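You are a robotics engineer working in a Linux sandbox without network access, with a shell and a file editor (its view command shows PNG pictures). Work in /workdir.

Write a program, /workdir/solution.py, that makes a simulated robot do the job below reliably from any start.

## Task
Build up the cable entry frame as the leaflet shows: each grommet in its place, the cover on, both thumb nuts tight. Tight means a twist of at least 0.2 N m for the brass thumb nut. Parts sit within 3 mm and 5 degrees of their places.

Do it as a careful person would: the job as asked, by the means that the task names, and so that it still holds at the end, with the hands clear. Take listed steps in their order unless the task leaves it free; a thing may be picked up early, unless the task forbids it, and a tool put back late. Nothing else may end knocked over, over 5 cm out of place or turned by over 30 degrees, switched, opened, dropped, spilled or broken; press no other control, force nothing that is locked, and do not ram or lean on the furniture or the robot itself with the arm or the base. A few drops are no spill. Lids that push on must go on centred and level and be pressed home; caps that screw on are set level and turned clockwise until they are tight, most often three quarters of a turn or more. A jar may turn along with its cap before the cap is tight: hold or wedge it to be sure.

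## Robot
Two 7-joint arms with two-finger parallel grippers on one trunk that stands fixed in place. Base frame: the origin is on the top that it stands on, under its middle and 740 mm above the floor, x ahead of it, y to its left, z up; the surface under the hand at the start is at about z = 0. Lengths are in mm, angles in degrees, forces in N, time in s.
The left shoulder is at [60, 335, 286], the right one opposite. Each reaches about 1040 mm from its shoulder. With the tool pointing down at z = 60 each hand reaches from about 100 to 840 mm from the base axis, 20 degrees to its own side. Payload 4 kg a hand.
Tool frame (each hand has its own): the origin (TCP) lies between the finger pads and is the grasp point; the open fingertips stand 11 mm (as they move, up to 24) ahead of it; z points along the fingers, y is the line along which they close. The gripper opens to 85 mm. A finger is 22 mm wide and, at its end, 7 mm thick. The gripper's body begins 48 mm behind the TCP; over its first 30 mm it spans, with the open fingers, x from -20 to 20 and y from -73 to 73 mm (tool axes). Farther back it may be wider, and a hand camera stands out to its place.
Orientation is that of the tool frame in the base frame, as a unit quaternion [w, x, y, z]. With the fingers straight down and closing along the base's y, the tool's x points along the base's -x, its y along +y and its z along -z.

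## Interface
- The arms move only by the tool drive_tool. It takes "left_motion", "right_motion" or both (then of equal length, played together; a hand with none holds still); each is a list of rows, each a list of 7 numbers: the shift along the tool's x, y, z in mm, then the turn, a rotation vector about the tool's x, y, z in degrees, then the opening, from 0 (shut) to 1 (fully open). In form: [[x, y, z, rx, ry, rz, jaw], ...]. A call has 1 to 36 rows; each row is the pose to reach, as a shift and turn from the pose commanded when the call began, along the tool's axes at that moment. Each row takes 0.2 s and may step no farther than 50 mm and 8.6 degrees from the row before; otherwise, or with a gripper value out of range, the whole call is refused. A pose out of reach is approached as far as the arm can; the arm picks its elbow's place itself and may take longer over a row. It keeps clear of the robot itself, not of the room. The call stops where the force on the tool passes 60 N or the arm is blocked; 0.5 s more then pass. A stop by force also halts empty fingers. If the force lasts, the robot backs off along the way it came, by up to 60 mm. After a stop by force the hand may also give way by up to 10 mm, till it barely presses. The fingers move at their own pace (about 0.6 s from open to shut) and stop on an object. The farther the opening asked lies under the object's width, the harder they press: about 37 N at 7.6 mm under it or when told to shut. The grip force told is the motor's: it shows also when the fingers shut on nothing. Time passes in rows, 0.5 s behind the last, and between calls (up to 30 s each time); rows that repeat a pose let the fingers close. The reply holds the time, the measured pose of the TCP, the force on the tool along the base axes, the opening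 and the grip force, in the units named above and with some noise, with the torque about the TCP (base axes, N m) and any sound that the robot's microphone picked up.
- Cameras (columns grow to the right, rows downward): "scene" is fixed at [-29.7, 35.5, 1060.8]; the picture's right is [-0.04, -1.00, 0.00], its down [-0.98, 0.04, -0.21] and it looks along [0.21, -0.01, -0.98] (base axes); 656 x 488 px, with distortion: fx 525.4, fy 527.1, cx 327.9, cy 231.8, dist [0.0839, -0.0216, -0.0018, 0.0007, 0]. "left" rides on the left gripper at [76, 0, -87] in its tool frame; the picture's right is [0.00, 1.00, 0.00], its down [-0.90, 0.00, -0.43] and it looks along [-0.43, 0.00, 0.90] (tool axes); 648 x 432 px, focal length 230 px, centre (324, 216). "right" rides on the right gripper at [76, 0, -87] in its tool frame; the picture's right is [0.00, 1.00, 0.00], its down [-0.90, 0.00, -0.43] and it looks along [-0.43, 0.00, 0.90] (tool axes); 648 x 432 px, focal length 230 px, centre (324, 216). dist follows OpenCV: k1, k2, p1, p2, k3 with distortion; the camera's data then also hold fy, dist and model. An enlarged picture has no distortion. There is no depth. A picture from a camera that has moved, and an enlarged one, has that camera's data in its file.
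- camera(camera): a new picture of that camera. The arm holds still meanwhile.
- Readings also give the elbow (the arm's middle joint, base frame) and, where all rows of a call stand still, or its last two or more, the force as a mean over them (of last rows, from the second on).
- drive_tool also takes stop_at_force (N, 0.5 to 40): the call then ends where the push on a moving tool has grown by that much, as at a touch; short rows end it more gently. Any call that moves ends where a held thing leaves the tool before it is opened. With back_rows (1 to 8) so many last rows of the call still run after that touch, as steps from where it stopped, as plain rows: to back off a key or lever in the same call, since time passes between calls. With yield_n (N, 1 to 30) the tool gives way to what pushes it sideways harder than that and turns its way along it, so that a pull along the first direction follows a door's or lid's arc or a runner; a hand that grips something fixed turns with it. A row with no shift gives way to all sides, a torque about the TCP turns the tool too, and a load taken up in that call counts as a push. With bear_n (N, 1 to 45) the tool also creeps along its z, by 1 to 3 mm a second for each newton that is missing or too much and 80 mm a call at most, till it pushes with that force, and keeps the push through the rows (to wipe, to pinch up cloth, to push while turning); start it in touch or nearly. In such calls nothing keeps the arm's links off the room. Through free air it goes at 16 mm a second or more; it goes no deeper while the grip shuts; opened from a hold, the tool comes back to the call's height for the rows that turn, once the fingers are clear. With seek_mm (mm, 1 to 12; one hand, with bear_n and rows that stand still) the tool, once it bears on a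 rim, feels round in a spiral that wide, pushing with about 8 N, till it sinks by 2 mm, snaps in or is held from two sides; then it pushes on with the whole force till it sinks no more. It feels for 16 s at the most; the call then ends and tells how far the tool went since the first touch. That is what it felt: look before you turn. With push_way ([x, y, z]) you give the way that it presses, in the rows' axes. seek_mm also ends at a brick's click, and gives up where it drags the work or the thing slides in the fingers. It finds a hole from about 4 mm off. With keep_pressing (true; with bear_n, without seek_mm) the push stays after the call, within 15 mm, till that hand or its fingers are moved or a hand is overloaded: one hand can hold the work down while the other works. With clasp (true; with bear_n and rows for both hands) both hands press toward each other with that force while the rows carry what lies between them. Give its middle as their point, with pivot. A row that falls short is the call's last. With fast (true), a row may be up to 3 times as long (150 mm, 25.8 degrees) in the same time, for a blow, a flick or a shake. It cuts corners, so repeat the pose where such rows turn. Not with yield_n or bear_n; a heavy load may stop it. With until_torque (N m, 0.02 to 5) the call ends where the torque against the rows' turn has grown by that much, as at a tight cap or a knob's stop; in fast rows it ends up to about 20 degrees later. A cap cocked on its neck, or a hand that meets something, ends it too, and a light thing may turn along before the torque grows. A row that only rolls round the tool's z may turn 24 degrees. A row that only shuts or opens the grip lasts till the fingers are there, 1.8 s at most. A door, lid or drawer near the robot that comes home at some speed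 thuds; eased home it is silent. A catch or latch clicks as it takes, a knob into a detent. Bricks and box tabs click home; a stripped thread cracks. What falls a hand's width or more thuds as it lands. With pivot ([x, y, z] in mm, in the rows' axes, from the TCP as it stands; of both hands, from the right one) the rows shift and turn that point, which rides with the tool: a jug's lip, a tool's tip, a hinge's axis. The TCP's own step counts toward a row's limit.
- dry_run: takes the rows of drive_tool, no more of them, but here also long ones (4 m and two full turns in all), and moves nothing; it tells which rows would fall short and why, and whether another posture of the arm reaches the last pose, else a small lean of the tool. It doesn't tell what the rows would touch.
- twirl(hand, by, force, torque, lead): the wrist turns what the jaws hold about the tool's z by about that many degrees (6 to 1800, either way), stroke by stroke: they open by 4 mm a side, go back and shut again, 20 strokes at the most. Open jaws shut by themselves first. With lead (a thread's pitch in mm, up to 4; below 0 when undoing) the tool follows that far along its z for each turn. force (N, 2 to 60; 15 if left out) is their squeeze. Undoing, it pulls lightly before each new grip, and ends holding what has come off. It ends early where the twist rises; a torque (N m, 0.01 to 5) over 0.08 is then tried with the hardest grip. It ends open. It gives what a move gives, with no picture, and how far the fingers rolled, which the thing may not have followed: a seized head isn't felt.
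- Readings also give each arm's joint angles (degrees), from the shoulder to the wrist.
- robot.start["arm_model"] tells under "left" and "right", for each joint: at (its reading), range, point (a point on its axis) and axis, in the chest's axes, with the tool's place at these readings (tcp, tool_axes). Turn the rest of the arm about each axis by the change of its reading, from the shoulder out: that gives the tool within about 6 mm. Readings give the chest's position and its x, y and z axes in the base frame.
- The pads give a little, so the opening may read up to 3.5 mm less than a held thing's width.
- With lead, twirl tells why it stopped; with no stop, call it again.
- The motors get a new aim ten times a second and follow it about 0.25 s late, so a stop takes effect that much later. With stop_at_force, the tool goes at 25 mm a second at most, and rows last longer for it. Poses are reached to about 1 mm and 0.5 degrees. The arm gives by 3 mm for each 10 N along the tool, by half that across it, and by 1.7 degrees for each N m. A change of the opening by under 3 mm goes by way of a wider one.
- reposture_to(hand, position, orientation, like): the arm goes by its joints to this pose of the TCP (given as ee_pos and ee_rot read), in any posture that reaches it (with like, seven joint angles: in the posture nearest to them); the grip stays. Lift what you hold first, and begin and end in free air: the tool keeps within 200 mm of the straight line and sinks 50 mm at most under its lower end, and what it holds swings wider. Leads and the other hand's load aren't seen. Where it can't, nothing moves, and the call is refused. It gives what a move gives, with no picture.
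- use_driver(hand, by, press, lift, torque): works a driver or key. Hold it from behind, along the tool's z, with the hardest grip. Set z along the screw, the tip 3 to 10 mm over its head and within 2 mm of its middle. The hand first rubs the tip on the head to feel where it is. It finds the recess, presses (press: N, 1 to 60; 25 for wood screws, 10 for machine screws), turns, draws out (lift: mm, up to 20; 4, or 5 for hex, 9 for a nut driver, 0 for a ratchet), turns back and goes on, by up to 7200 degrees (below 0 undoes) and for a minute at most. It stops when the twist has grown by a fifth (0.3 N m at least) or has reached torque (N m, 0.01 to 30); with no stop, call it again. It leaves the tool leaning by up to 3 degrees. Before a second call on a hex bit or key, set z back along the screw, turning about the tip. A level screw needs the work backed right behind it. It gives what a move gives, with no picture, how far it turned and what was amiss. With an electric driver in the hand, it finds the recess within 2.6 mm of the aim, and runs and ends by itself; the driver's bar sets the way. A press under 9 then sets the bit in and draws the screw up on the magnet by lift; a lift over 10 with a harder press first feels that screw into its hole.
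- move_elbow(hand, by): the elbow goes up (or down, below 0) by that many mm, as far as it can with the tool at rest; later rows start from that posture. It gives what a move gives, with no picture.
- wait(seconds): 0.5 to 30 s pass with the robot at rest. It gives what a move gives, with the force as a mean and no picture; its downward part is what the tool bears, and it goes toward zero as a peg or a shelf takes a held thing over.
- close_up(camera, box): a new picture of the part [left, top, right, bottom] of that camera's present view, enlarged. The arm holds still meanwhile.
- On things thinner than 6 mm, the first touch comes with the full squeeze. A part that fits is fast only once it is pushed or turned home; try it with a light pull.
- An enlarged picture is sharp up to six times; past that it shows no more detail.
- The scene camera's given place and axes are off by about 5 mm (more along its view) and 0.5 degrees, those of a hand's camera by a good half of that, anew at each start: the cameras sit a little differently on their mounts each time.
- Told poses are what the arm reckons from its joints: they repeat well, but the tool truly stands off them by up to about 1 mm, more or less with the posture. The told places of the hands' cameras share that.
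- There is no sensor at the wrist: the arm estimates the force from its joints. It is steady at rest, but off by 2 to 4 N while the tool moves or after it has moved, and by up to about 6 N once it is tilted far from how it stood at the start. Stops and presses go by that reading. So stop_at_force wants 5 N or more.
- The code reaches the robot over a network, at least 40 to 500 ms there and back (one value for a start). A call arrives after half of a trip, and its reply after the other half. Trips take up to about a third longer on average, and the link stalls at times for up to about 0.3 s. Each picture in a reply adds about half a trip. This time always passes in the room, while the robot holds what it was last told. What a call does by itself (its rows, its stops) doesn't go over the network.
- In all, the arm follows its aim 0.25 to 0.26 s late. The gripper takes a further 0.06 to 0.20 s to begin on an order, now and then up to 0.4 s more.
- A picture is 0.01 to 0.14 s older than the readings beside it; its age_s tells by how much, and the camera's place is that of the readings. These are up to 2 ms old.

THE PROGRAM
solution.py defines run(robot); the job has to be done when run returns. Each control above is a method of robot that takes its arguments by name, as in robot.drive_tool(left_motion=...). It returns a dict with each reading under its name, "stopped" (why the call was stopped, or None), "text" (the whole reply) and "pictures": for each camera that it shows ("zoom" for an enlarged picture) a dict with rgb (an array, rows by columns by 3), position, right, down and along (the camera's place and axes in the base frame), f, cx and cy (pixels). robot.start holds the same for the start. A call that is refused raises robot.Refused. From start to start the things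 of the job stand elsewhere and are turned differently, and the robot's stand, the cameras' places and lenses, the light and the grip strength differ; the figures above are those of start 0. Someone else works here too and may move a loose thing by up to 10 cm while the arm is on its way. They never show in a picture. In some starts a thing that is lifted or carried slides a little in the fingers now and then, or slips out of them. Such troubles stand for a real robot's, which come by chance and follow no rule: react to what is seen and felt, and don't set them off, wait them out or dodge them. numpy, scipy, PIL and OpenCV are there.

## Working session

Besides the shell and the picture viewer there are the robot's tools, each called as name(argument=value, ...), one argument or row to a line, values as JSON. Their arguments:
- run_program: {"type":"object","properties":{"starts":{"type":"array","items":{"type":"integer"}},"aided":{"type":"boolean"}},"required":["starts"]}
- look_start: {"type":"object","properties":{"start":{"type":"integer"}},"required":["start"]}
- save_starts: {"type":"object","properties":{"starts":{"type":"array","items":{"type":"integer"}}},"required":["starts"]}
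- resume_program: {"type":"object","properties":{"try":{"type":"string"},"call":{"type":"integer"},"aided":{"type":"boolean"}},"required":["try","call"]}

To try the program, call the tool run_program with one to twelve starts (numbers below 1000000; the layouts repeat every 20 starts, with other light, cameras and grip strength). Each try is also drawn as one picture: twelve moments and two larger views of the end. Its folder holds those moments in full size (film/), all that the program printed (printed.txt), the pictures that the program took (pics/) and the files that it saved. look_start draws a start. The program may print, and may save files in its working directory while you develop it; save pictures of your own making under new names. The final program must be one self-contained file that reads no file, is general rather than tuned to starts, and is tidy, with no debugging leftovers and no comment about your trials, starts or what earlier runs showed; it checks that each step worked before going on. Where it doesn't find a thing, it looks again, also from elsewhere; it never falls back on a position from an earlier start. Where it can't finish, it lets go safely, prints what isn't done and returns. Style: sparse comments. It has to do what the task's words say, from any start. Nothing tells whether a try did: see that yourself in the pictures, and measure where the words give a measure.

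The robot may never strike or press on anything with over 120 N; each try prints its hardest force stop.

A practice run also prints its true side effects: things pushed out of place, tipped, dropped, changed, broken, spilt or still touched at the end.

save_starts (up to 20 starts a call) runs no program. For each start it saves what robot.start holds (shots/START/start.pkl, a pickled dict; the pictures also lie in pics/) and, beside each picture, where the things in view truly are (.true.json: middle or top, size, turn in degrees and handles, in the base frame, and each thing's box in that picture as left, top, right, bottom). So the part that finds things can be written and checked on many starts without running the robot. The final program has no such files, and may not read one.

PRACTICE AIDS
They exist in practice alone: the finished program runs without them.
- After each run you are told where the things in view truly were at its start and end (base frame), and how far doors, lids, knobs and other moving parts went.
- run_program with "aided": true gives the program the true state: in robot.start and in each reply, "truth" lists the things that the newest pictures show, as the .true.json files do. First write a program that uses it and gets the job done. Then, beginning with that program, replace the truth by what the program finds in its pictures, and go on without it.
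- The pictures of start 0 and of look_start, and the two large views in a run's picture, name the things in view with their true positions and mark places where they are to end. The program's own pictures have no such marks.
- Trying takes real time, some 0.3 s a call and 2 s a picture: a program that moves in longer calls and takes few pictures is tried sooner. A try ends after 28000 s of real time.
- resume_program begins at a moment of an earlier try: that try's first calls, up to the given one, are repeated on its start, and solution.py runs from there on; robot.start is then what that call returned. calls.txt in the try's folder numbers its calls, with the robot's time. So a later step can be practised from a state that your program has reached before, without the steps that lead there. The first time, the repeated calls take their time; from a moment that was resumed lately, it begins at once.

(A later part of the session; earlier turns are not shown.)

run_program(
  starts=[168,169,170,171,172,173,174,175,176,177,178,179],
)

```text
start 168: the program ran to its end; ended at 991 s after 481 calls; force stops 0; side effects: none; picture: runs/036_start168/film.png
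truly, at the start (base frame, mm): grey grommet middle [361.0, -39.0, 12.0], turned 150.0 degrees; blue grommet middle [197.0, 97.0, 12.0], turned 29.0 degrees; black grommet middle [435.0, 126.0, 12.0], turned -166.0 degrees; grey grommet middle [140.0, 95.0, 12.0], turned -136.0 degrees; red grommet middle [418.0, -19.0, 12.0], turned 59.0 degrees; green grommet middle [398.0, 431.0, 12.0], turned -83.0 degrees; red grommet middle [449.0, 339.0, 12.0], turned 63.0 degrees; grey grommet middle [295.0, 267.0, 16.0], turned -78.0 degrees; blue grommet middle [394.0, 46.0, 12.0], turned -140.0 degrees; black grommet middle [387.0, -153.0, 12.0], turned -82.0 degrees; frame cover middle [508.0, 251.0, 7.0], turned -167.0 degrees; brass thumb nut middle [184.0, -314.0, 8.0], turned 139.0 degrees; brass thumb nut middle [244.0, -131.0, 12.0], turned -87.0 degrees; leaflet middle [593.0, -59.0, 133.0], turned -82.0 degrees; white parts tray middle [248.0, -177.0, 6.0], turned -100.0 degrees; white parts tray middle [327.0, 270.0, 6.0], turned -91.0 degrees
truly, at the end (base frame, mm): grey grommet middle [310.0, 40.0, 67.0], turned 90.0 degrees; blue grommet middle [311.0, 66.0, 44.0], turned 90.0 degrees; black grommet middle [310.0, -12.0, 67.0], turned -90.0 degrees; grey grommet middle [310.0, 92.0, 44.0], turned -90.0 degrees; red grommet middle [310.0, -12.0, 44.0], turned 90.0 degrees; green grommet middle [310.0, 92.0, 67.0], turned -90.0 degrees; red grommet middle [310.0, 66.0, 67.0], turned -90.0 degrees; grey grommet middle [310.0, 14.0, 44.0], turned -90.0 degrees; blue grommet middle [310.0, 14.0, 67.0], turned -90.0 degrees; black grommet middle [311.0, 40.0, 44.0], turned -90.0 degrees; frame cover middle [310.0, 40.0, 85.0], turned 90.0 degrees; brass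 thumb nut middle [310.0, -35.0, 99.0], turned 168.0 degrees; brass thumb nut middle [310.0, 115.0, 99.0], turned 56.0 degrees; white parts tray middle [327.0, 270.0, 6.0], turned -91.0 degrees; notebook middle [605.0, 460.0, 7.0], turned 6.0 degrees
The leaflet shows, from the mark on: bottom row grey blue black grey red - top row green red grey blue black
Looking again: the fingers missed the red grommet
Looking again: nothing is seen of: grey grommet
Done: all grommets are in place, the cover is on and both nuts are tight.

start 169: the program ran to its end; ended at 891 s after 465 calls; force stops 0; side effects: none; picture: runs/036_start169/film.png
truly, at the start (base frame, mm): grey grommet middle [361.0, 83.0, 12.0], turned 24.0 degrees; blue grommet middle [360.0, 200.0, 12.0], turned 48.0 degrees; black grommet middle [176.0, -51.0, 12.0], turned 11.0 degrees; grey grommet middle [81.0, 154.0, 12.0], turned -86.0 degrees; red grommet middle [392.0, -253.0, 12.0], turned 8.0 degrees; green grommet middle [142.0, 73.0, 12.0], turned 57.0 degrees; red grommet middle [160.0, 358.0, 12.0], turned -163.0 degrees; grey grommet middle [116.0, 440.0, 12.0], turned 108.0 degrees; blue grommet middle [109.0, -209.0, 12.0], turned -122.0 degrees; black grommet middle [345.0, -6.0, 12.0], turned -175.0 degrees; frame cover middle [424.0, 353.0, 7.0], turned -91.0 degrees; brass thumb nut middle [313.0, -133.0, 12.0], turned 90.0 degrees; brass thumb nut middle [141.0, -110.0, 8.0], turned 116.0 degrees; leaflet middle [531.0, 11.0, 133.0], turned -85.0 degrees; white parts tray middle [260.0, -195.0, 6.0], turned -90.0 degrees; notebook middle [555.0, 460.0, 7.0], turned 6.0 degrees
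truly, at the end (base frame, mm): grey grommet middle [260.0, 92.0, 44.0], turned 90.0 degrees; blue grommet middle [260.0, 66.0, 44.0], turned 90.0 degrees; black grommet middle [260.0, -12.0, 67.0], turned 90.0 degrees; grey grommet middle [260.0, 14.0, 44.0], turned -90.0 degrees; red grommet middle [260.0, -12.0, 44.0], turned 90.0 degrees; grey grommet middle [260.0, 40.0, 67.0], turned -90.0 degrees; blue grommet middle [260.0, 14.0, 67.0], turned 90.0 degrees; black grommet middle [260.0, 40.0, 44.0], turned 90.0 degrees; frame cover middle [260.0, 40.0, 85.0], turned -90.0 degrees; brass thumb nut middle [260.0, -35.0, 99.0], turned -117.0 degrees; white parts tray middle [260.0, 275.0, 6.0], turned -90.0 degrees; notebook middle [555.0, 460.0, 7.0], turned 6.0 degrees
The leaflet shows, from the mark on: bottom row grey blue black grey red - top row green red grey blue black
Done: all grommets are in place, the cover is on and both nuts are tight.

start 170: the program ran to its end; ended at 932 s after 442 calls; force stops 0; side effects: none; picture: runs/036_start170/film.png
truly, at the start (base frame, mm): grey grommet middle [112.0, -168.0, 12.0], turned -161.0 degrees; blue grommet middle [196.0, 89.0, 12.0], turned 16.0 degrees; black grommet middle [436.0, 306.0, 12.0], turned -86.0 degrees; grey grommet middle [106.0, 235.0, 12.0], turned -155.0 degrees; red grommet middle [187.0, -267.0, 12.0], turned -133.0 degrees; green grommet middle [335.0, 111.0, 12.0], turned -176.0 degrees; red grommet middle [130.0, 133.0, 12.0], turned -48.0 degrees; grey grommet middle [401.0, 427.0, 12.0], turned -14.0 degrees; blue grommet middle [390.0, -197.0, 12.0], turned -80.0 degrees; black grommet middle [317.0, -59.0, 16.0], turned 141.0 degrees; frame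 cover middle [375.0, 303.0, 7.0], turned -89.0 degrees; brass thumb nut middle [335.0, 35.0, 8.0], turned 153.0 degrees; brass thumb nut middle [136.0, -67.0, 8.0], turned -152.0 degrees; white parts tray middle [260.0, 325.0, 6.0], turned -90.0 degrees; leaflet middle [539.0, -5.0, 133.0], turned -96.0 degrees; notebook middle [555.0, 510.0, 7.0], turned 6.0 degrees
truly, at the end (base frame, mm): grey grommet middle [260.0, 64.0, 44.0], turned -90.0 degrees; blue grommet middle [260.0, 116.0, 44.0], turned 90.0 degrees; black grommet middle [260.0, 90.0, 44.0], turned -90.0 degrees; grey grommet middle [260.0, 90.0, 67.0], turned 90.0 degrees; red grommet middle [260.0, 116.0, 67.0], turned 90.0 degrees; green grommet middle [260.0, 142.0, 67.0], turned 90.0 degrees; red grommet middle [260.0, 38.0, 44.0], turned -90.0 degrees; grey grommet middle [260.0, 142.0, 44.0], turned -90.0 degrees; blue grommet middle [260.0, 64.0, 67.0], turned -90.0 degrees; black grommet middle [260.0, 38.0, 67.0], turned 90.0 degrees; frame cover middle [260.0, 90.0, 85.0], turned -90.0 degrees; brass thumb nut middle [260.0, 165.0, 99.0], turned -58.0 degrees; brass thumb nut middle [260.0, 15.0, 99.0], turned -56.0 degrees; white parts tray middle [260.0, 325.0, 6.0], turned -90.0 degrees; notebook middle [555.0, 510.0, 7.0], turned 6.0 degrees; clear cover middle [290.0, -840.0, 23.0], turned -90.0 degrees
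The leaflet shows, from the mark on: bottom row grey blue black grey red - top row green red grey blue black
Done: all grommets are in place, the cover is on and both nuts are tight.

start 171: the program ran to its end; ended at 1009 s after 562 calls; force stops 0; side effects: none; picture: runs/036_start171/film.png
truly, at the start (base frame, mm): grey grommet middle [221.0, -95.0, 12.0], turned -69.0 degrees; blue grommet middle [200.0, 386.0, 12.0], turned -131.0 degrees; black grommet middle [116.0, 245.0, 12.0], turned 48.0 degrees; grey grommet middle [381.0, 136.0, 12.0], turned 32.0 degrees; red grommet middle [353.0, -72.0, 16.0], turned 27.0 degrees; green grommet middle [444.0, 279.0, 12.0], turned -34.0 degrees; red grommet middle [220.0, 187.0, 12.0], turned 52.0 degrees; grey grommet middle [381.0, 199.0, 12.0], turned -142.0 degrees; blue grommet middle [177.0, 265.0, 12.0], turned 56.0 degrees; black grommet middle [405.0, 66.0, 12.0], turned 95.0 degrees; frame cover middle [288.0, 579.0, 7.0], turned -158.0 degrees; brass thumb nut middle [426.0, 157.0, 8.0], turned -91.0 degrees; brass thumb nut middle [187.0, 135.0, 8.0], turned 47.0 degrees; leaflet middle [586.0, 61.0, 133.0], turned -94.0 degrees; white parts tray middle [350.0, -71.0, 6.0], turned -77.0 degrees; white parts tray middle [310.0, 425.0, 6.0], turned -90.0 degrees
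truly, at the end (base frame, mm): grey grommet middle [310.0, 190.0, 67.0], turned -90.0 degrees; blue grommet middle [310.0, 216.0, 44.0], turned -90.0 degrees; black grommet middle [310.0, 138.0, 67.0], turned 90.0 degrees; grey grommet middle [311.0, 242.0, 44.0], turned 90.0 degrees; red grommet middle [310.0, 138.0, 44.0], turned 90.0 degrees; green grommet middle [310.0, 242.0, 67.0], turned -90.0 degrees; red grommet middle [310.0, 216.0, 67.0], turned -90.0 degrees; grey grommet middle [310.0, 164.0, 44.0], turned -90.0 degrees; blue grommet middle [310.0, 164.0, 67.0], turned 90.0 degrees; black grommet middle [310.0, 190.0, 44.0], turned 90.0 degrees; frame cover middle [311.0, 189.0, 85.0], turned 90.0 degrees; brass thumb nut middle [310.0, 265.0, 99.0], turned 57.0 degrees; brass thumb nut middle [310.0, 115.0, 99.0], turned 88.0 degrees; white parts tray middle [310.0, 425.0, 6.0], turned -90.0 degrees; clear cover middle [340.0, -740.0, 23.0], turned -90.0 degrees
The leaflet shows, from the mark on: bottom row grey blue black grey red - top row green red grey blue black
Looking again: the right hand stopped: stopped in row 10 (right hand): the held thing left the tool; the commanded pose is now the measured one
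Done: all grommets are in place, the cover is on and both nuts are tight.

start 172: the program ran to its end; ended at 806 s after 451 calls; force stops 0; side effects: none; picture: runs/036_start172/film.png
truly, at the start (base frame, mm): grey grommet middle [351.0, 32.0, 12.0], turned 162.0 degrees; blue grommet middle [143.0, -140.0, 12.0], turned -53.0 degrees; black grommet middle [381.0, 361.0, 12.0], turned 59.0 degrees; grey grommet middle [49.0, 246.0, 12.0], turned -156.0 degrees; red grommet middle [465.0, -273.0, 12.0], turned 148.0 degrees; green grommet middle [380.0, 141.0, 12.0], turned -59.0 degrees; red grommet middle [423.0, 85.0, 12.0], turned -133.0 degrees; grey grommet middle [172.0, -65.0, 12.0], turned -95.0 degrees; blue grommet middle [363.0, 97.0, 12.0], turned -89.0 degrees; black grommet middle [374.0, -328.0, 12.0], turned 163.0 degrees; frame cover middle [315.0, 436.0, 7.0], turned -8.0 degrees; brass thumb nut middle [168.0, 8.0, 8.0], turned -153.0 degrees; brass thumb nut middle [306.0, 81.0, 9.0], turned -43.0 degrees; notebook middle [555.0, 460.0, 7.0], turned 6.0 degrees; leaflet middle [561.0, -23.0, 133.0], turned -92.0 degrees; white parts tray middle [260.0, 275.0, 6.0], turned -90.0 degrees
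truly, at the end (base frame, mm): grey grommet middle [260.0, 92.0, 44.0], turned 90.0 degrees; blue grommet middle [260.0, 14.0, 67.0], turned -90.0 degrees; black grommet middle [260.0, -12.0, 67.0], turned 90.0 degrees; grey grommet middle [260.0, 40.0, 67.0], turned 90.0 degrees; red grommet middle [260.0, 66.0, 67.0], turned -90.0 degrees; green grommet middle [260.0, 92.0, 67.0], turned -90.0 degrees; red grommet middle [260.0, -12.0, 44.0], turned -90.0 degrees; grey grommet middle [260.0, 14.0, 44.0], turned -90.0 degrees; blue grommet middle [260.0, 66.0, 44.0], turned -90.0 degrees; black grommet middle [260.0, 40.0, 44.0], turned -90.0 degrees; frame cover middle [260.0, 40.0, 85.0], turned -90.0 degrees; brass thumb nut middle [260.0, 115.0, 99.0], turned -43.0 degrees; brass thumb nut middle [260.0, -35.0, 99.0], turned 126.0 degrees; white parts tray middle [260.0, 275.0, 6.0], turned -90.0 degrees; notebook middle [555.0, 460.0, 7.0], turned 6.0 degrees
The leaflet shows, from the mark on: bottom row grey blue black grey red - top row green red grey blue black
Looking again: the nut is not where it was seen
Done: all grommets are in place, the cover is on and both nuts are tight.

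start 173: the program ran to its end; ended at 990 s after 422 calls; force stops 0; side effects: none; picture: runs/036_start173/film.png
truly, at the start (base frame, mm): grey grommet middle [370.0, -117.0, 16.0], turned -1.0 degrees; blue grommet middle [202.0, 103.0, 12.0], turned 63.0 degrees; black grommet middle [385.0, 261.0, 12.0], turned -110.0 degrees; grey grommet middle [249.0, 300.0, 16.0], turned -161.0 degrees; red grommet middle [200.0, 36.0, 12.0], turned -132.0 degrees; green grommet middle [140.0, 99.0, 12.0], turned -150.0 degrees; red grommet middle [466.0, 303.0, 12.0], turned -122.0 degrees; grey grommet middle [398.0, 147.0, 12.0], turned 66.0 degrees; blue grommet middle [253.0, 153.0, 12.0], turned -40.0 degrees; black grommet middle [161.0, -163.0, 12.0], turned 104.0 degrees; frame cover middle [427.0, 451.0, 7.0], turned 117.0 degrees; brass thumb nut middle [369.0, 71.0, 8.0], turned -99.0 degrees; brass thumb nut middle [440.0, -5.0, 8.0], turned 147.0 degrees; leaflet middle [585.0, 8.0, 133.0], turned -89.0 degrees; white parts tray middle [324.0, -159.0, 6.0], turned -85.0 degrees; white parts tray middle [215.0, 349.0, 6.0], turned -92.0 degrees
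truly, at the end (base frame, mm): grey grommet middle [310.0, 64.0, 44.0], turned -90.0 degrees; blue grommet middle [311.0, 116.0, 44.0], turned 90.0 degrees; black grommet middle [310.0, 90.0, 44.0], turned -90.0 degrees; grey grommet middle [310.0, 90.0, 67.0], turned -90.0 degrees; red grommet middle [310.0, 38.0, 44.0], turned -90.0 degrees; green grommet middle [310.0, 142.0, 67.0], turned -90.0 degrees; red grommet middle [310.0, 116.0, 67.0], turned 90.0 degrees; grey grommet middle [310.0, 142.0, 44.0], turned 90.0 degrees; blue grommet middle [310.0, 64.0, 67.0], turned -90.0 degrees; black grommet middle [310.0, 38.0, 67.0], turned 90.0 degrees; frame cover middle [311.0, 91.0, 85.0], turned 90.0 degrees; brass thumb nut middle [310.0, 165.0, 99.0], turned -32.0 degrees; brass thumb nut middle [310.0, 15.0, 99.0], turned -75.0 degrees; white parts tray middle [215.0, 349.0, 6.0], turned -92.0 degrees; notebook middle [605.0, 510.0, 7.0], turned 6.0 degrees; clear cover middle [340.0, -840.0, 23.0], turned -90.0 degrees
The leaflet shows, from the mark on: bottom row grey blue black grey red - top row green red grey blue black
Done: all grommets are in place, the cover is on and both nuts are tight.

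start 174: the program ran to its end; ended at 850 s after 448 calls; force stops 0; side effects: none; picture: runs/036_start174/film.png
truly, at the start (base frame, mm): grey grommet middle [317.0, -367.0, 16.0], turned 66.0 degrees; blue grommet middle [371.0, 234.0, 12.0], turned -84.0 degrees; black grommet middle [154.0, -138.0, 12.0], turned -41.0 degrees; grey grommet middle [152.0, -78.0, 12.0], turned 169.0 degrees; red grommet middle [111.0, -250.0, 12.0], turned 115.0 degrees; green grommet middle [277.0, 300.0, 12.0], turned 121.0 degrees; red grommet middle [354.0, -189.0, 12.0], turned -7.0 degrees; grey grommet middle [150.0, 128.0, 12.0], turned 59.0 degrees; blue grommet middle [205.0, -98.0, 12.0], turned -118.0 degrees; black grommet middle [297.0, -424.0, 16.0], turned 103.0 degrees; frame cover middle [378.0, 83.0, 7.0], turned 82.0 degrees; brass thumb nut middle [189.0, -303.0, 10.0], turned 152.0 degrees; brass thumb nut middle [401.0, -446.0, 8.0], turned -162.0 degrees; leaflet middle [555.0, -179.0, 133.0], turned -88.0 degrees; white parts tray middle [264.0, -355.0, 6.0], turned -97.0 degrees
truly, at the end (base frame, mm): grey grommet middle [260.0, -136.0, 44.0], turned 90.0 degrees; blue grommet middle [260.0, -84.0, 44.0], turned -90.0 degrees; black grommet middle [260.0, -110.0, 44.0], turned -90.0 degrees; grey grommet middle [260.0, -58.0, 44.0], turned 90.0 degrees; red grommet middle [260.0, -84.0, 67.0], turned -90.0 degrees; green grommet middle [260.0, -58.0, 67.0], turned 90.0 degrees; red grommet middle [260.0, -162.0, 44.0], turned -90.0 degrees; grey grommet middle [260.0, -110.0, 67.0], turned 90.0 degrees; blue grommet middle [260.0, -136.0, 67.0], turned -90.0 degrees; black grommet middle [260.0, -162.0, 67.0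], turned 90.0 degrees; frame cover middle [260.0, -110.0, 85.0], turned 90.0 degrees; brass thumb nut middle [260.0, -185.0, 99.0], turned 155.0 degrees; brass thumb nut middle [260.0, -35.0, 99.0], turned -52.0 degrees; white parts tray middle [264.0, -355.0, 6.0], turned -97.0 degrees
The leaflet shows, from the mark on: bottom row grey blue black grey red - top row green red grey blue black
Done: all grommets are in place, the cover is on and both nuts are tight.

start 175: the program ran to its end; ended at 757 s after 435 calls; force stops 0; side effects: none; picture: runs/036_start175/film.png
truly, at the start (base frame, mm): grey grommet middle [222.0, -363.0, 12.0], turned 59.0 degrees; blue grommet middle [194.0, 417.0, 12.0], turned -64.0 degrees; black grommet middle [395.0, 149.0, 12.0], turned -46.0 degrees; grey grommet middle [319.0, 213.0, 16.0], turned -91.0 degrees; red grommet middle [366.0, -173.0, 16.0], turned 90.0 degrees; green grommet middle [78.0, 203.0, 12.0], turned -127.0 degrees; red grommet middle [213.0, 79.0, 12.0], turned -175.0 degrees; grey grommet middle [206.0, 171.0, 12.0], turned -173.0 degrees; blue grommet middle [179.0, -33.0, 12.0], turned 136.0 degrees; black grommet middle [174.0, -90.0, 12.0], turned -127.0 degrees; frame cover middle [420.0, 278.0, 7.0], turned -83.0 degrees; brass thumb nut middle [419.0, 63.0, 8.0], turned 126.0 degrees; brass thumb nut middle [417.0, -9.0, 8.0], turned 141.0 degrees; leaflet middle [591.0, -84.0, 133.0], turned -86.0 degrees; white parts tray middle [310.0, -195.0, 6.0], turned -90.0 degrees; white parts tray middle [310.0, 275.0, 6.0], turned -90.0 degrees
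truly, at the end (base frame, mm): grey grommet middle [310.0, 40.0, 67.0], turned 90.0 degrees; blue grommet middle [310.0, 14.0, 67.0], turned -90.0 degrees; black grommet middle [310.0, -12.0, 67.0], turned -90.0 degrees; grey grommet middle [310.0, 92.0, 44.0], turned -90.0 degrees; red grommet middle [310.0, 66.0, 67.0], turned 90.0 degrees; green grommet middle [310.0, 92.0, 67.0], turned 90.0 degrees; red grommet middle [310.0, -12.0, 44.0], turned 90.0 degrees; grey grommet middle [310.0, 14.0, 44.0], turned -90.0 degrees; blue grommet middle [310.0, 66.0, 44.0], turned 89.0 degrees; black grommet middle [310.0, 40.0, 44.0], turned -90.0 degrees; frame cover middle [310.0, 40.0, 85.0], turned -90.0 degrees; brass thumb nut middle [310.0, 115.0, 99.0], turned -96.0 degrees; brass thumb nut middle [310.0, -35.0, 99.0], turned 129.0 degrees; white parts tray middle [310.0, 275.0, 6.0], turned -90.0 degrees; notebook middle [605.0, 460.0, 7.0], turned 6.0 degrees
The leaflet shows, from the mark on: bottom row grey blue black grey red - top row green red grey blue black
Done: all grommets are in place, the cover is on and both nuts are tight.

start 176: the program ran to its end; ended at 732 s after 418 calls; force stops 0; side effects: none; picture: runs/036_start176/film.png
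truly, at the start (base frame, mm): grey grommet middle [379.0, -20.0, 12.0], turned -114.0 degrees; blue grommet middle [246.0, 281.0, 16.0], turned 147.0 degrees; black grommet middle [273.0, 6.0, 12.0], turned 88.0 degrees; grey grommet middle [225.0, 375.0, 12.0], turned 94.0 degrees; red grommet middle [203.0, -395.0, 12.0], turned 0.0 degrees; green grommet middle [330.0, 276.0, 12.0], turned -81.0 degrees; red grommet middle [97.0, 112.0, 12.0], turned -5.0 degrees; grey grommet middle [191.0, 285.0, 16.0], turned 67.0 degrees; blue grommet middle [329.0, -36.0, 12.0], turned 176.0 degrees; black grommet middle [115.0, 31.0, 12.0], turned 155.0 degrees; frame cover middle [378.0, 150.0, 7.0], turned -89.0 degrees; brass thumb nut middle [360.0, -209.0, 8.0], turned 23.0 degrees; brass thumb nut middle [325.0, -83.0, 8.0], turned -24.0 degrees; leaflet middle [517.0, -46.0, 133.0], turned -93.0 degrees; notebook middle [505.0, 410.0, 7.0], turned 6.0 degrees; white parts tray middle [210.0, -245.0, 6.0], turned -90.0 degrees
truly, at the end (base frame, mm): grey grommet middle [210.0, 42.0, 44.0], turned -90.0 degrees; blue grommet middle [210.0, -36.0, 67.0], turned 90.0 degrees; black grommet middle [210.0, -10.0, 44.0], turned 90.0 degrees; grey grommet middle [210.0, -10.0, 67.0], turned 90.0 degrees; red grommet middle [210.0, 16.0, 67.0], turned 90.0 degrees; green grommet middle [210.0, 42.0, 67.0], turned -90.0 degrees; red grommet middle [210.0, -62.0, 44.0], turned 90.0 degrees; grey grommet middle [210.0, -36.0, 44.0], turned 90.0 degrees; blue grommet middle [210.0, 16.0, 44.0], turned 90.0 degrees; black grommet middle [210.0, -62.0, 67.0], turned 90.0 degrees; frame cover middle [210.0, -11.0, 85.0], turned -90.0 degrees; brass thumb nut middle [210.0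, -85.0, 99.0], turned 78.0 degrees; brass thumb nut middle [210.0, 65.0, 99.0], turned 68.0 degrees; notebook middle [505.0, 410.0, 7.0], turned 6.0 degrees; white parts tray middle [210.0, -245.0, 6.0], turned -90.0 degrees
The leaflet shows, from the mark on: bottom row grey blue black grey red - top row green red grey blue black
Done: all grommets are in place, the cover is on and both nuts are tight.

start 177: the program ran to its end; ended at 831 s after 417 calls; force stops 0; side effects: none; picture: runs/036_start177/film.png
truly, at the start (base frame, mm): grey grommet middle [394.0, -43.0, 12.0], turned 135.0 degrees; blue grommet middle [193.0, -112.0, 12.0], turned 85.0 degrees; black grommet middle [357.0, 201.0, 16.0], turned 14.0 degrees; grey grommet middle [415.0, 44.0, 12.0], turned 57.0 degrees; red grommet middle [357.0, -511.0, 12.0], turned -143.0 degrees; green grommet middle [82.0, 103.0, 12.0], turned -142.0 degrees; red grommet middle [379.0, -162.0, 12.0], turned -121.0 degrees; grey grommet middle [174.0, 122.0, 12.0], turned -78.0 degrees; blue grommet middle [377.0, -237.0, 12.0], turned 94.0 degrees; black grommet middle [71.0, -166.0, 12.0], turned -146.0 degrees; frame cover middle [562.0, 84.0, 7.0], turned -178.0 degrees; brass thumb nut middle [261.0, -288.0, 12.0], turned 35.0 degrees; brass thumb nut middle [185.0, -450.0, 8.0], turned 35.0 degrees; leaflet middle [566.0, -248.0, 133.0], turned -98.0 degrees; white parts tray middle [310.0, -345.0, 6.0], turned -90.0 degrees
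truly, at the end (base frame, mm): grey grommet middle [310.0, -58.0, 44.0], turned 90.0 degrees; blue grommet middle [310.0, -136.0, 67.0], turned 90.0 degrees; black grommet middle [310.0, -162.0, 67.0], turned 90.0 degrees; grey grommet middle [310.0, -136.0, 44.0], turned 90.0 degrees; red grommet middle [310.0, -84.0, 67.0], turned -90.0 degrees; green grommet middle [310.0, -58.0, 67.0], turned -90.0 degrees; red grommet middle [310.0, -162.0, 44.0], turned -90.0 degrees; grey grommet middle [310.0, -110.0, 67.0], turned -90.0 degrees; blue grommet middle [310.0, -84.0, 44.0], turned -90.0 degrees; black grommet middle [310.0, -110.0, 44.0], turned -90.0 degrees; frame cover middle [310.0, -111.0, 85.0], turned 90.0 degrees; brass thumb nut middle [310.0, -185.0, 99.0], turned -137.0 degrees; brass thumb nut middle [310.0, -35.0, 99.0], turned 92.0 degrees; white parts tray middle [310.0, -345.0, 6.0], turned -90.0 degrees
The leaflet shows, from the mark on: bottom row grey blue black grey red - top row green red grey blue black
Done: all grommets are in place, the cover is on and both nuts are tight.

start 178: the program ran to its end; ended at 878 s after 479 calls; force stops 0; side effects: none; picture: runs/036_start178/film.png
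truly, at the start (base frame, mm): grey grommet middle [218.0, -129.0, 12.0], turned 6.0 degrees; blue grommet middle [387.0, -76.0, 12.0], turned -46.0 degrees; black grommet middle [383.0, -140.0, 12.0], turned 62.0 degrees; grey grommet middle [88.0, 82.0, 12.0], turned -171.0 degrees; red grommet middle [304.0, -420.0, 12.0], turned 46.0 degrees; green grommet middle [212.0, 263.0, 12.0], turned -20.0 degrees; red grommet middle [577.0, 107.0, 12.0], turned 67.0 degrees; grey grommet middle [303.0, 246.0, 16.0], turned -4.0 degrees; blue grommet middle [158.0, -185.0, 12.0], turned 105.0 degrees; black grommet middle [261.0, -332.0, 12.0], turned 90.0 degrees; frame cover middle [493.0, 181.0, 7.0], turned -17.0 degrees; brass thumb nut middle [226.0, -41.0, 8.0], turned 143.0 degrees; brass thumb nut middle [341.0, -291.0, 12.0], turned -45.0 degrees; white parts tray middle [338.0, -280.0, 6.0], turned -82.0 degrees; leaflet middle [549.0, -165.0, 133.0], turned -87.0 degrees; white parts tray middle [297.0, 194.0, 6.0], turned -91.0 degrees
truly, at the end (base frame, mm): grey grommet middle [310.0, -8.0, 44.0], turned 90.0 degrees; blue grommet middle [310.0, -34.0, 44.0], turned -90.0 degrees; black grommet middle [310.0, -60.0, 44.0], turned 90.0 degrees; grey grommet middle [310.0, -60.0, 67.0], turned -90.0 degrees; red grommet middle [310.0, -34.0, 67.0], turned 90.0 degrees; green grommet middle [310.0, -8.0, 67.0], turned -90.0 degrees; red grommet middle [310.0, -112.0, 44.0], turned -90.0 degrees; grey grommet middle [310.0, -86.0, 44.0], turned 90.0 degrees; blue grommet middle [310.0, -86.0, 67.0], turned 90.0 degrees; black grommet middle [310.0, -112.0, 67.0], turned 90.0 degrees; frame cover middle [310.0, -61.0, 85.0], turned -90.0 degrees;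 brass thumb nut middle [310.0, 15.0, 99.0], turned -87.0 degrees; brass thumb nut middle [310.0, -135.0, 99.0], turned 14.0 degrees; white parts tray middle [339.0, -280.0, 6.0], turned -82.0 degrees
The leaflet shows, from the mark on: bottom row grey blue black grey red - top row green red grey blue black
Looking again: the fingers missed the cover
Done: all grommets are in place, the cover is on and both nuts are tight.

start 179: the program ran to its end; ended at 1058 s after 486 calls; force stops 0; side effects: none; picture: runs/036_start179/film.png
truly, at the start (base frame, mm): grey grommet middle [166.0, -358.0, 12.0], turned -95.0 degrees; blue grommet middle [428.0, 233.0, 12.0], turned 25.0 degrees; black grommet middle [259.0, 219.0, 16.0], turned -15.0 degrees; grey grommet middle [442.0, 177.0, 12.0], turned -155.0 degrees; red grommet middle [233.0, 16.0, 12.0], turned -55.0 degrees; green grommet middle [85.0, 200.0, 12.0], turned 179.0 degrees; red grommet middle [207.0, -133.0, 12.0], turned -153.0 degrees; grey grommet middle [406.0, 97.0, 12.0], turned -37.0 degrees; blue grommet middle [411.0, -224.0, 12.0], turned 16.0 degrees; black grommet middle [294.0, -435.0, 12.0], turned -135.0 degrees; frame cover middle [413.0, -72.0, 7.0], turned 79.0 degrees; brass thumb nut middle [141.0, -248.0, 8.0], turned 1.0 degrees; brass thumb nut middle [288.0, -406.0, 8.0], turned -91.0 degrees; leaflet middle [568.0, -134.0, 133.0], turned -94.0 degrees; white parts tray middle [310.0, 175.0, 6.0], turned -90.0 degrees
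truly, at the end (base frame, mm): grey grommet middle [310.0, -60.0, 67.0], turned -90.0 degrees; blue grommet middle [310.0, -34.0, 44.0], turned -90.0 degrees; black grommet middle [310.0, -60.0, 44.0], turned -90.0 degrees; grey grommet middle [310.0, -86.0, 44.0], turned 90.0 degrees; red grommet middle [310.0, -34.0, 67.0], turned -90.0 degrees; green grommet middle [310.0, -8.0, 67.0], turned 90.0 degrees; red grommet middle [310.0, -112.0, 44.0], turned -90.0 degrees; grey grommet middle [310.0, -8.0, 44.0], turned -90.0 degrees; blue grommet middle [310.0, -86.0, 67.0], turned 90.0 degrees; black grommet middle [310.0, -112.0, 67.0], turned -90.0 degrees; frame cover middle [310.0, -61.0, 85.0], turned 90.0 degrees; brass thumb nut middle [310.0, -135.0, 99.0], turned 38.0 degrees; brass thumb nut middle [310.0, 15.0, 99.0], turned 176.0 degrees; white parts tray middle [310.0, -294.0, 6.0], turned -90.0 degrees
The leaflet shows, from the mark on: bottom row grey blue black grey red - top row green red grey blue black
Looking again: the blue grommet is not where it was seen
Done: all grommets are in place, the cover is on and both nuts are tight.
```

```bash
cd /workdir && cmp solution.py bak/final_035.py && cmp solution.py runs/036_start169/solution.py && echo same; grep -n "#" solution.py | grep -v -- "-----" | cut -c1-150; python3 - <<'E'
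import cv2, numpy as np, glob
fs=sorted(glob.glob('/workdir/runs/036_start169/pics/*.png'))[-16:]
ims=[cv2.putText(cv2.resize(cv2.imread(f),(360,240)),f.split('/')[-1][:3],(5,20),0,0.7,(0,255,255),2) for f in fs]
cv2.imwrite('/workdir/tmp/m169.png',np.vstack([np.hstack(ims[k:k+4]) for k in range(0,16,4)]))
E
```

```text
same
244:# The yaws, leans and rolls at which a part may be caught on top of the frame.
248:# Hues are log red less log green, and log green less log blue: of grey against the bench, of colours against grey.
252:# The drawing of the finished frame on the sheet, and the tones of its inks against the paper.
607:    # Glare takes the colour out of brass, but leaves the nut's hole dark.
1004:        middle[2] += 7  # Held high, it meets the bench before a finger does when it is tipped over.
1012:            # A leaning pad meets a low part with its lower corner.
1467:                # Views that keep disagreeing a little must not send the hands to and fro for ever.
```

View /workdir/tmp/m169.png

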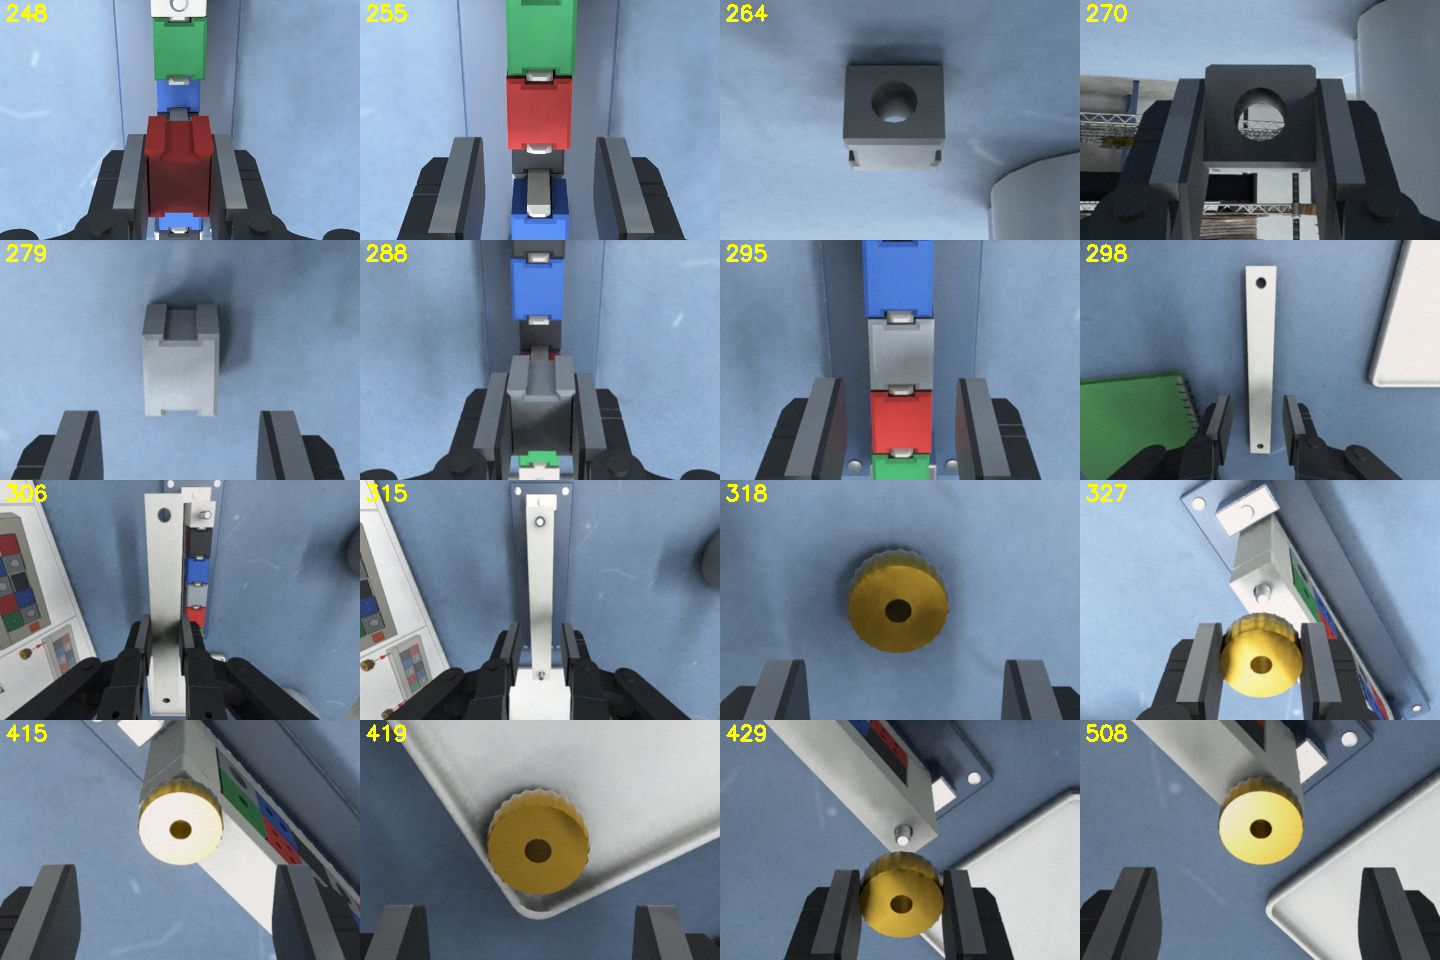

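View /workdir/runs/036_start169/film.png

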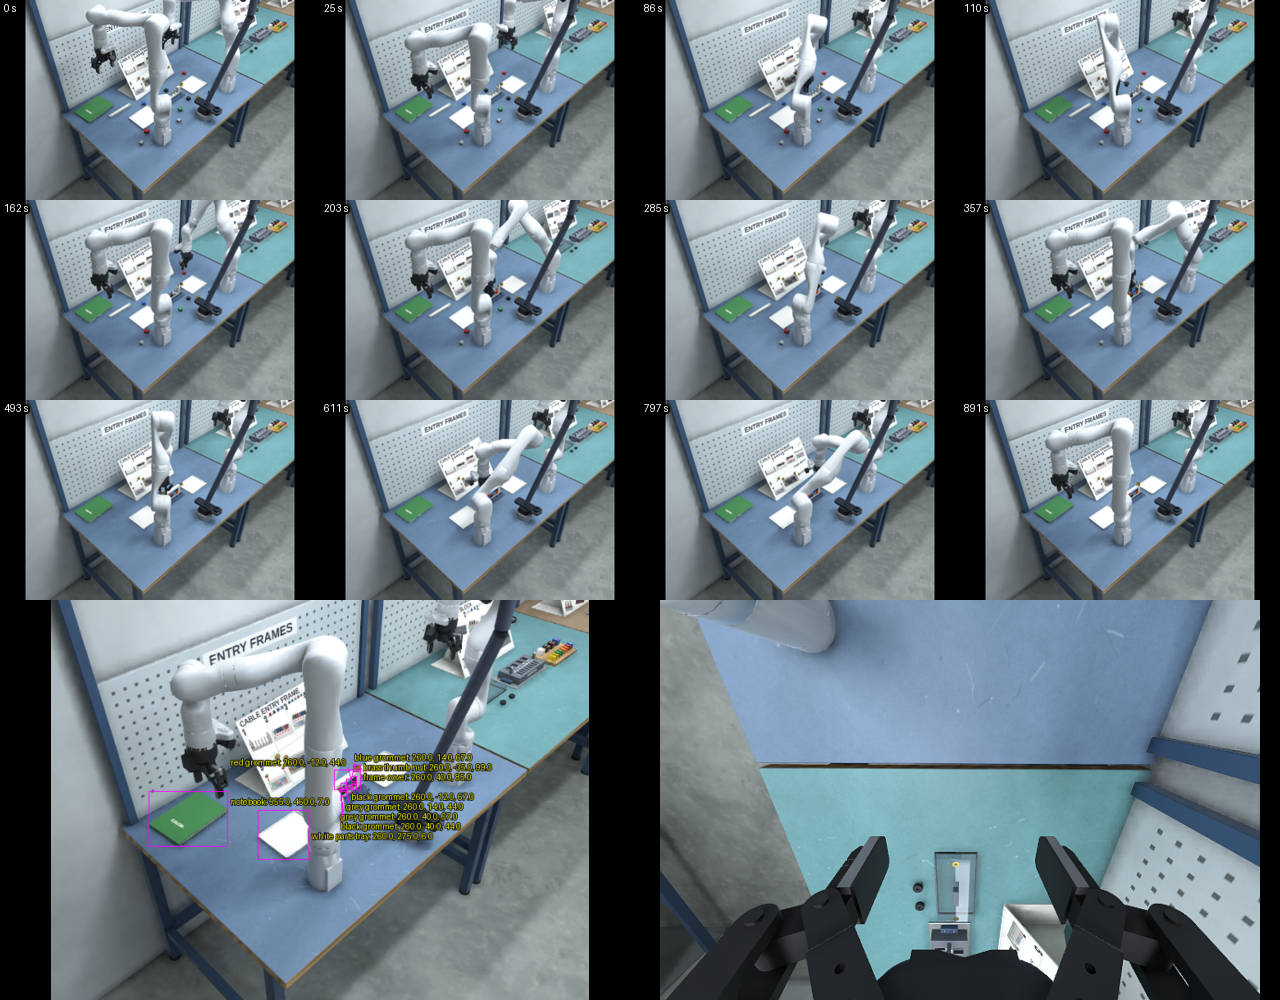

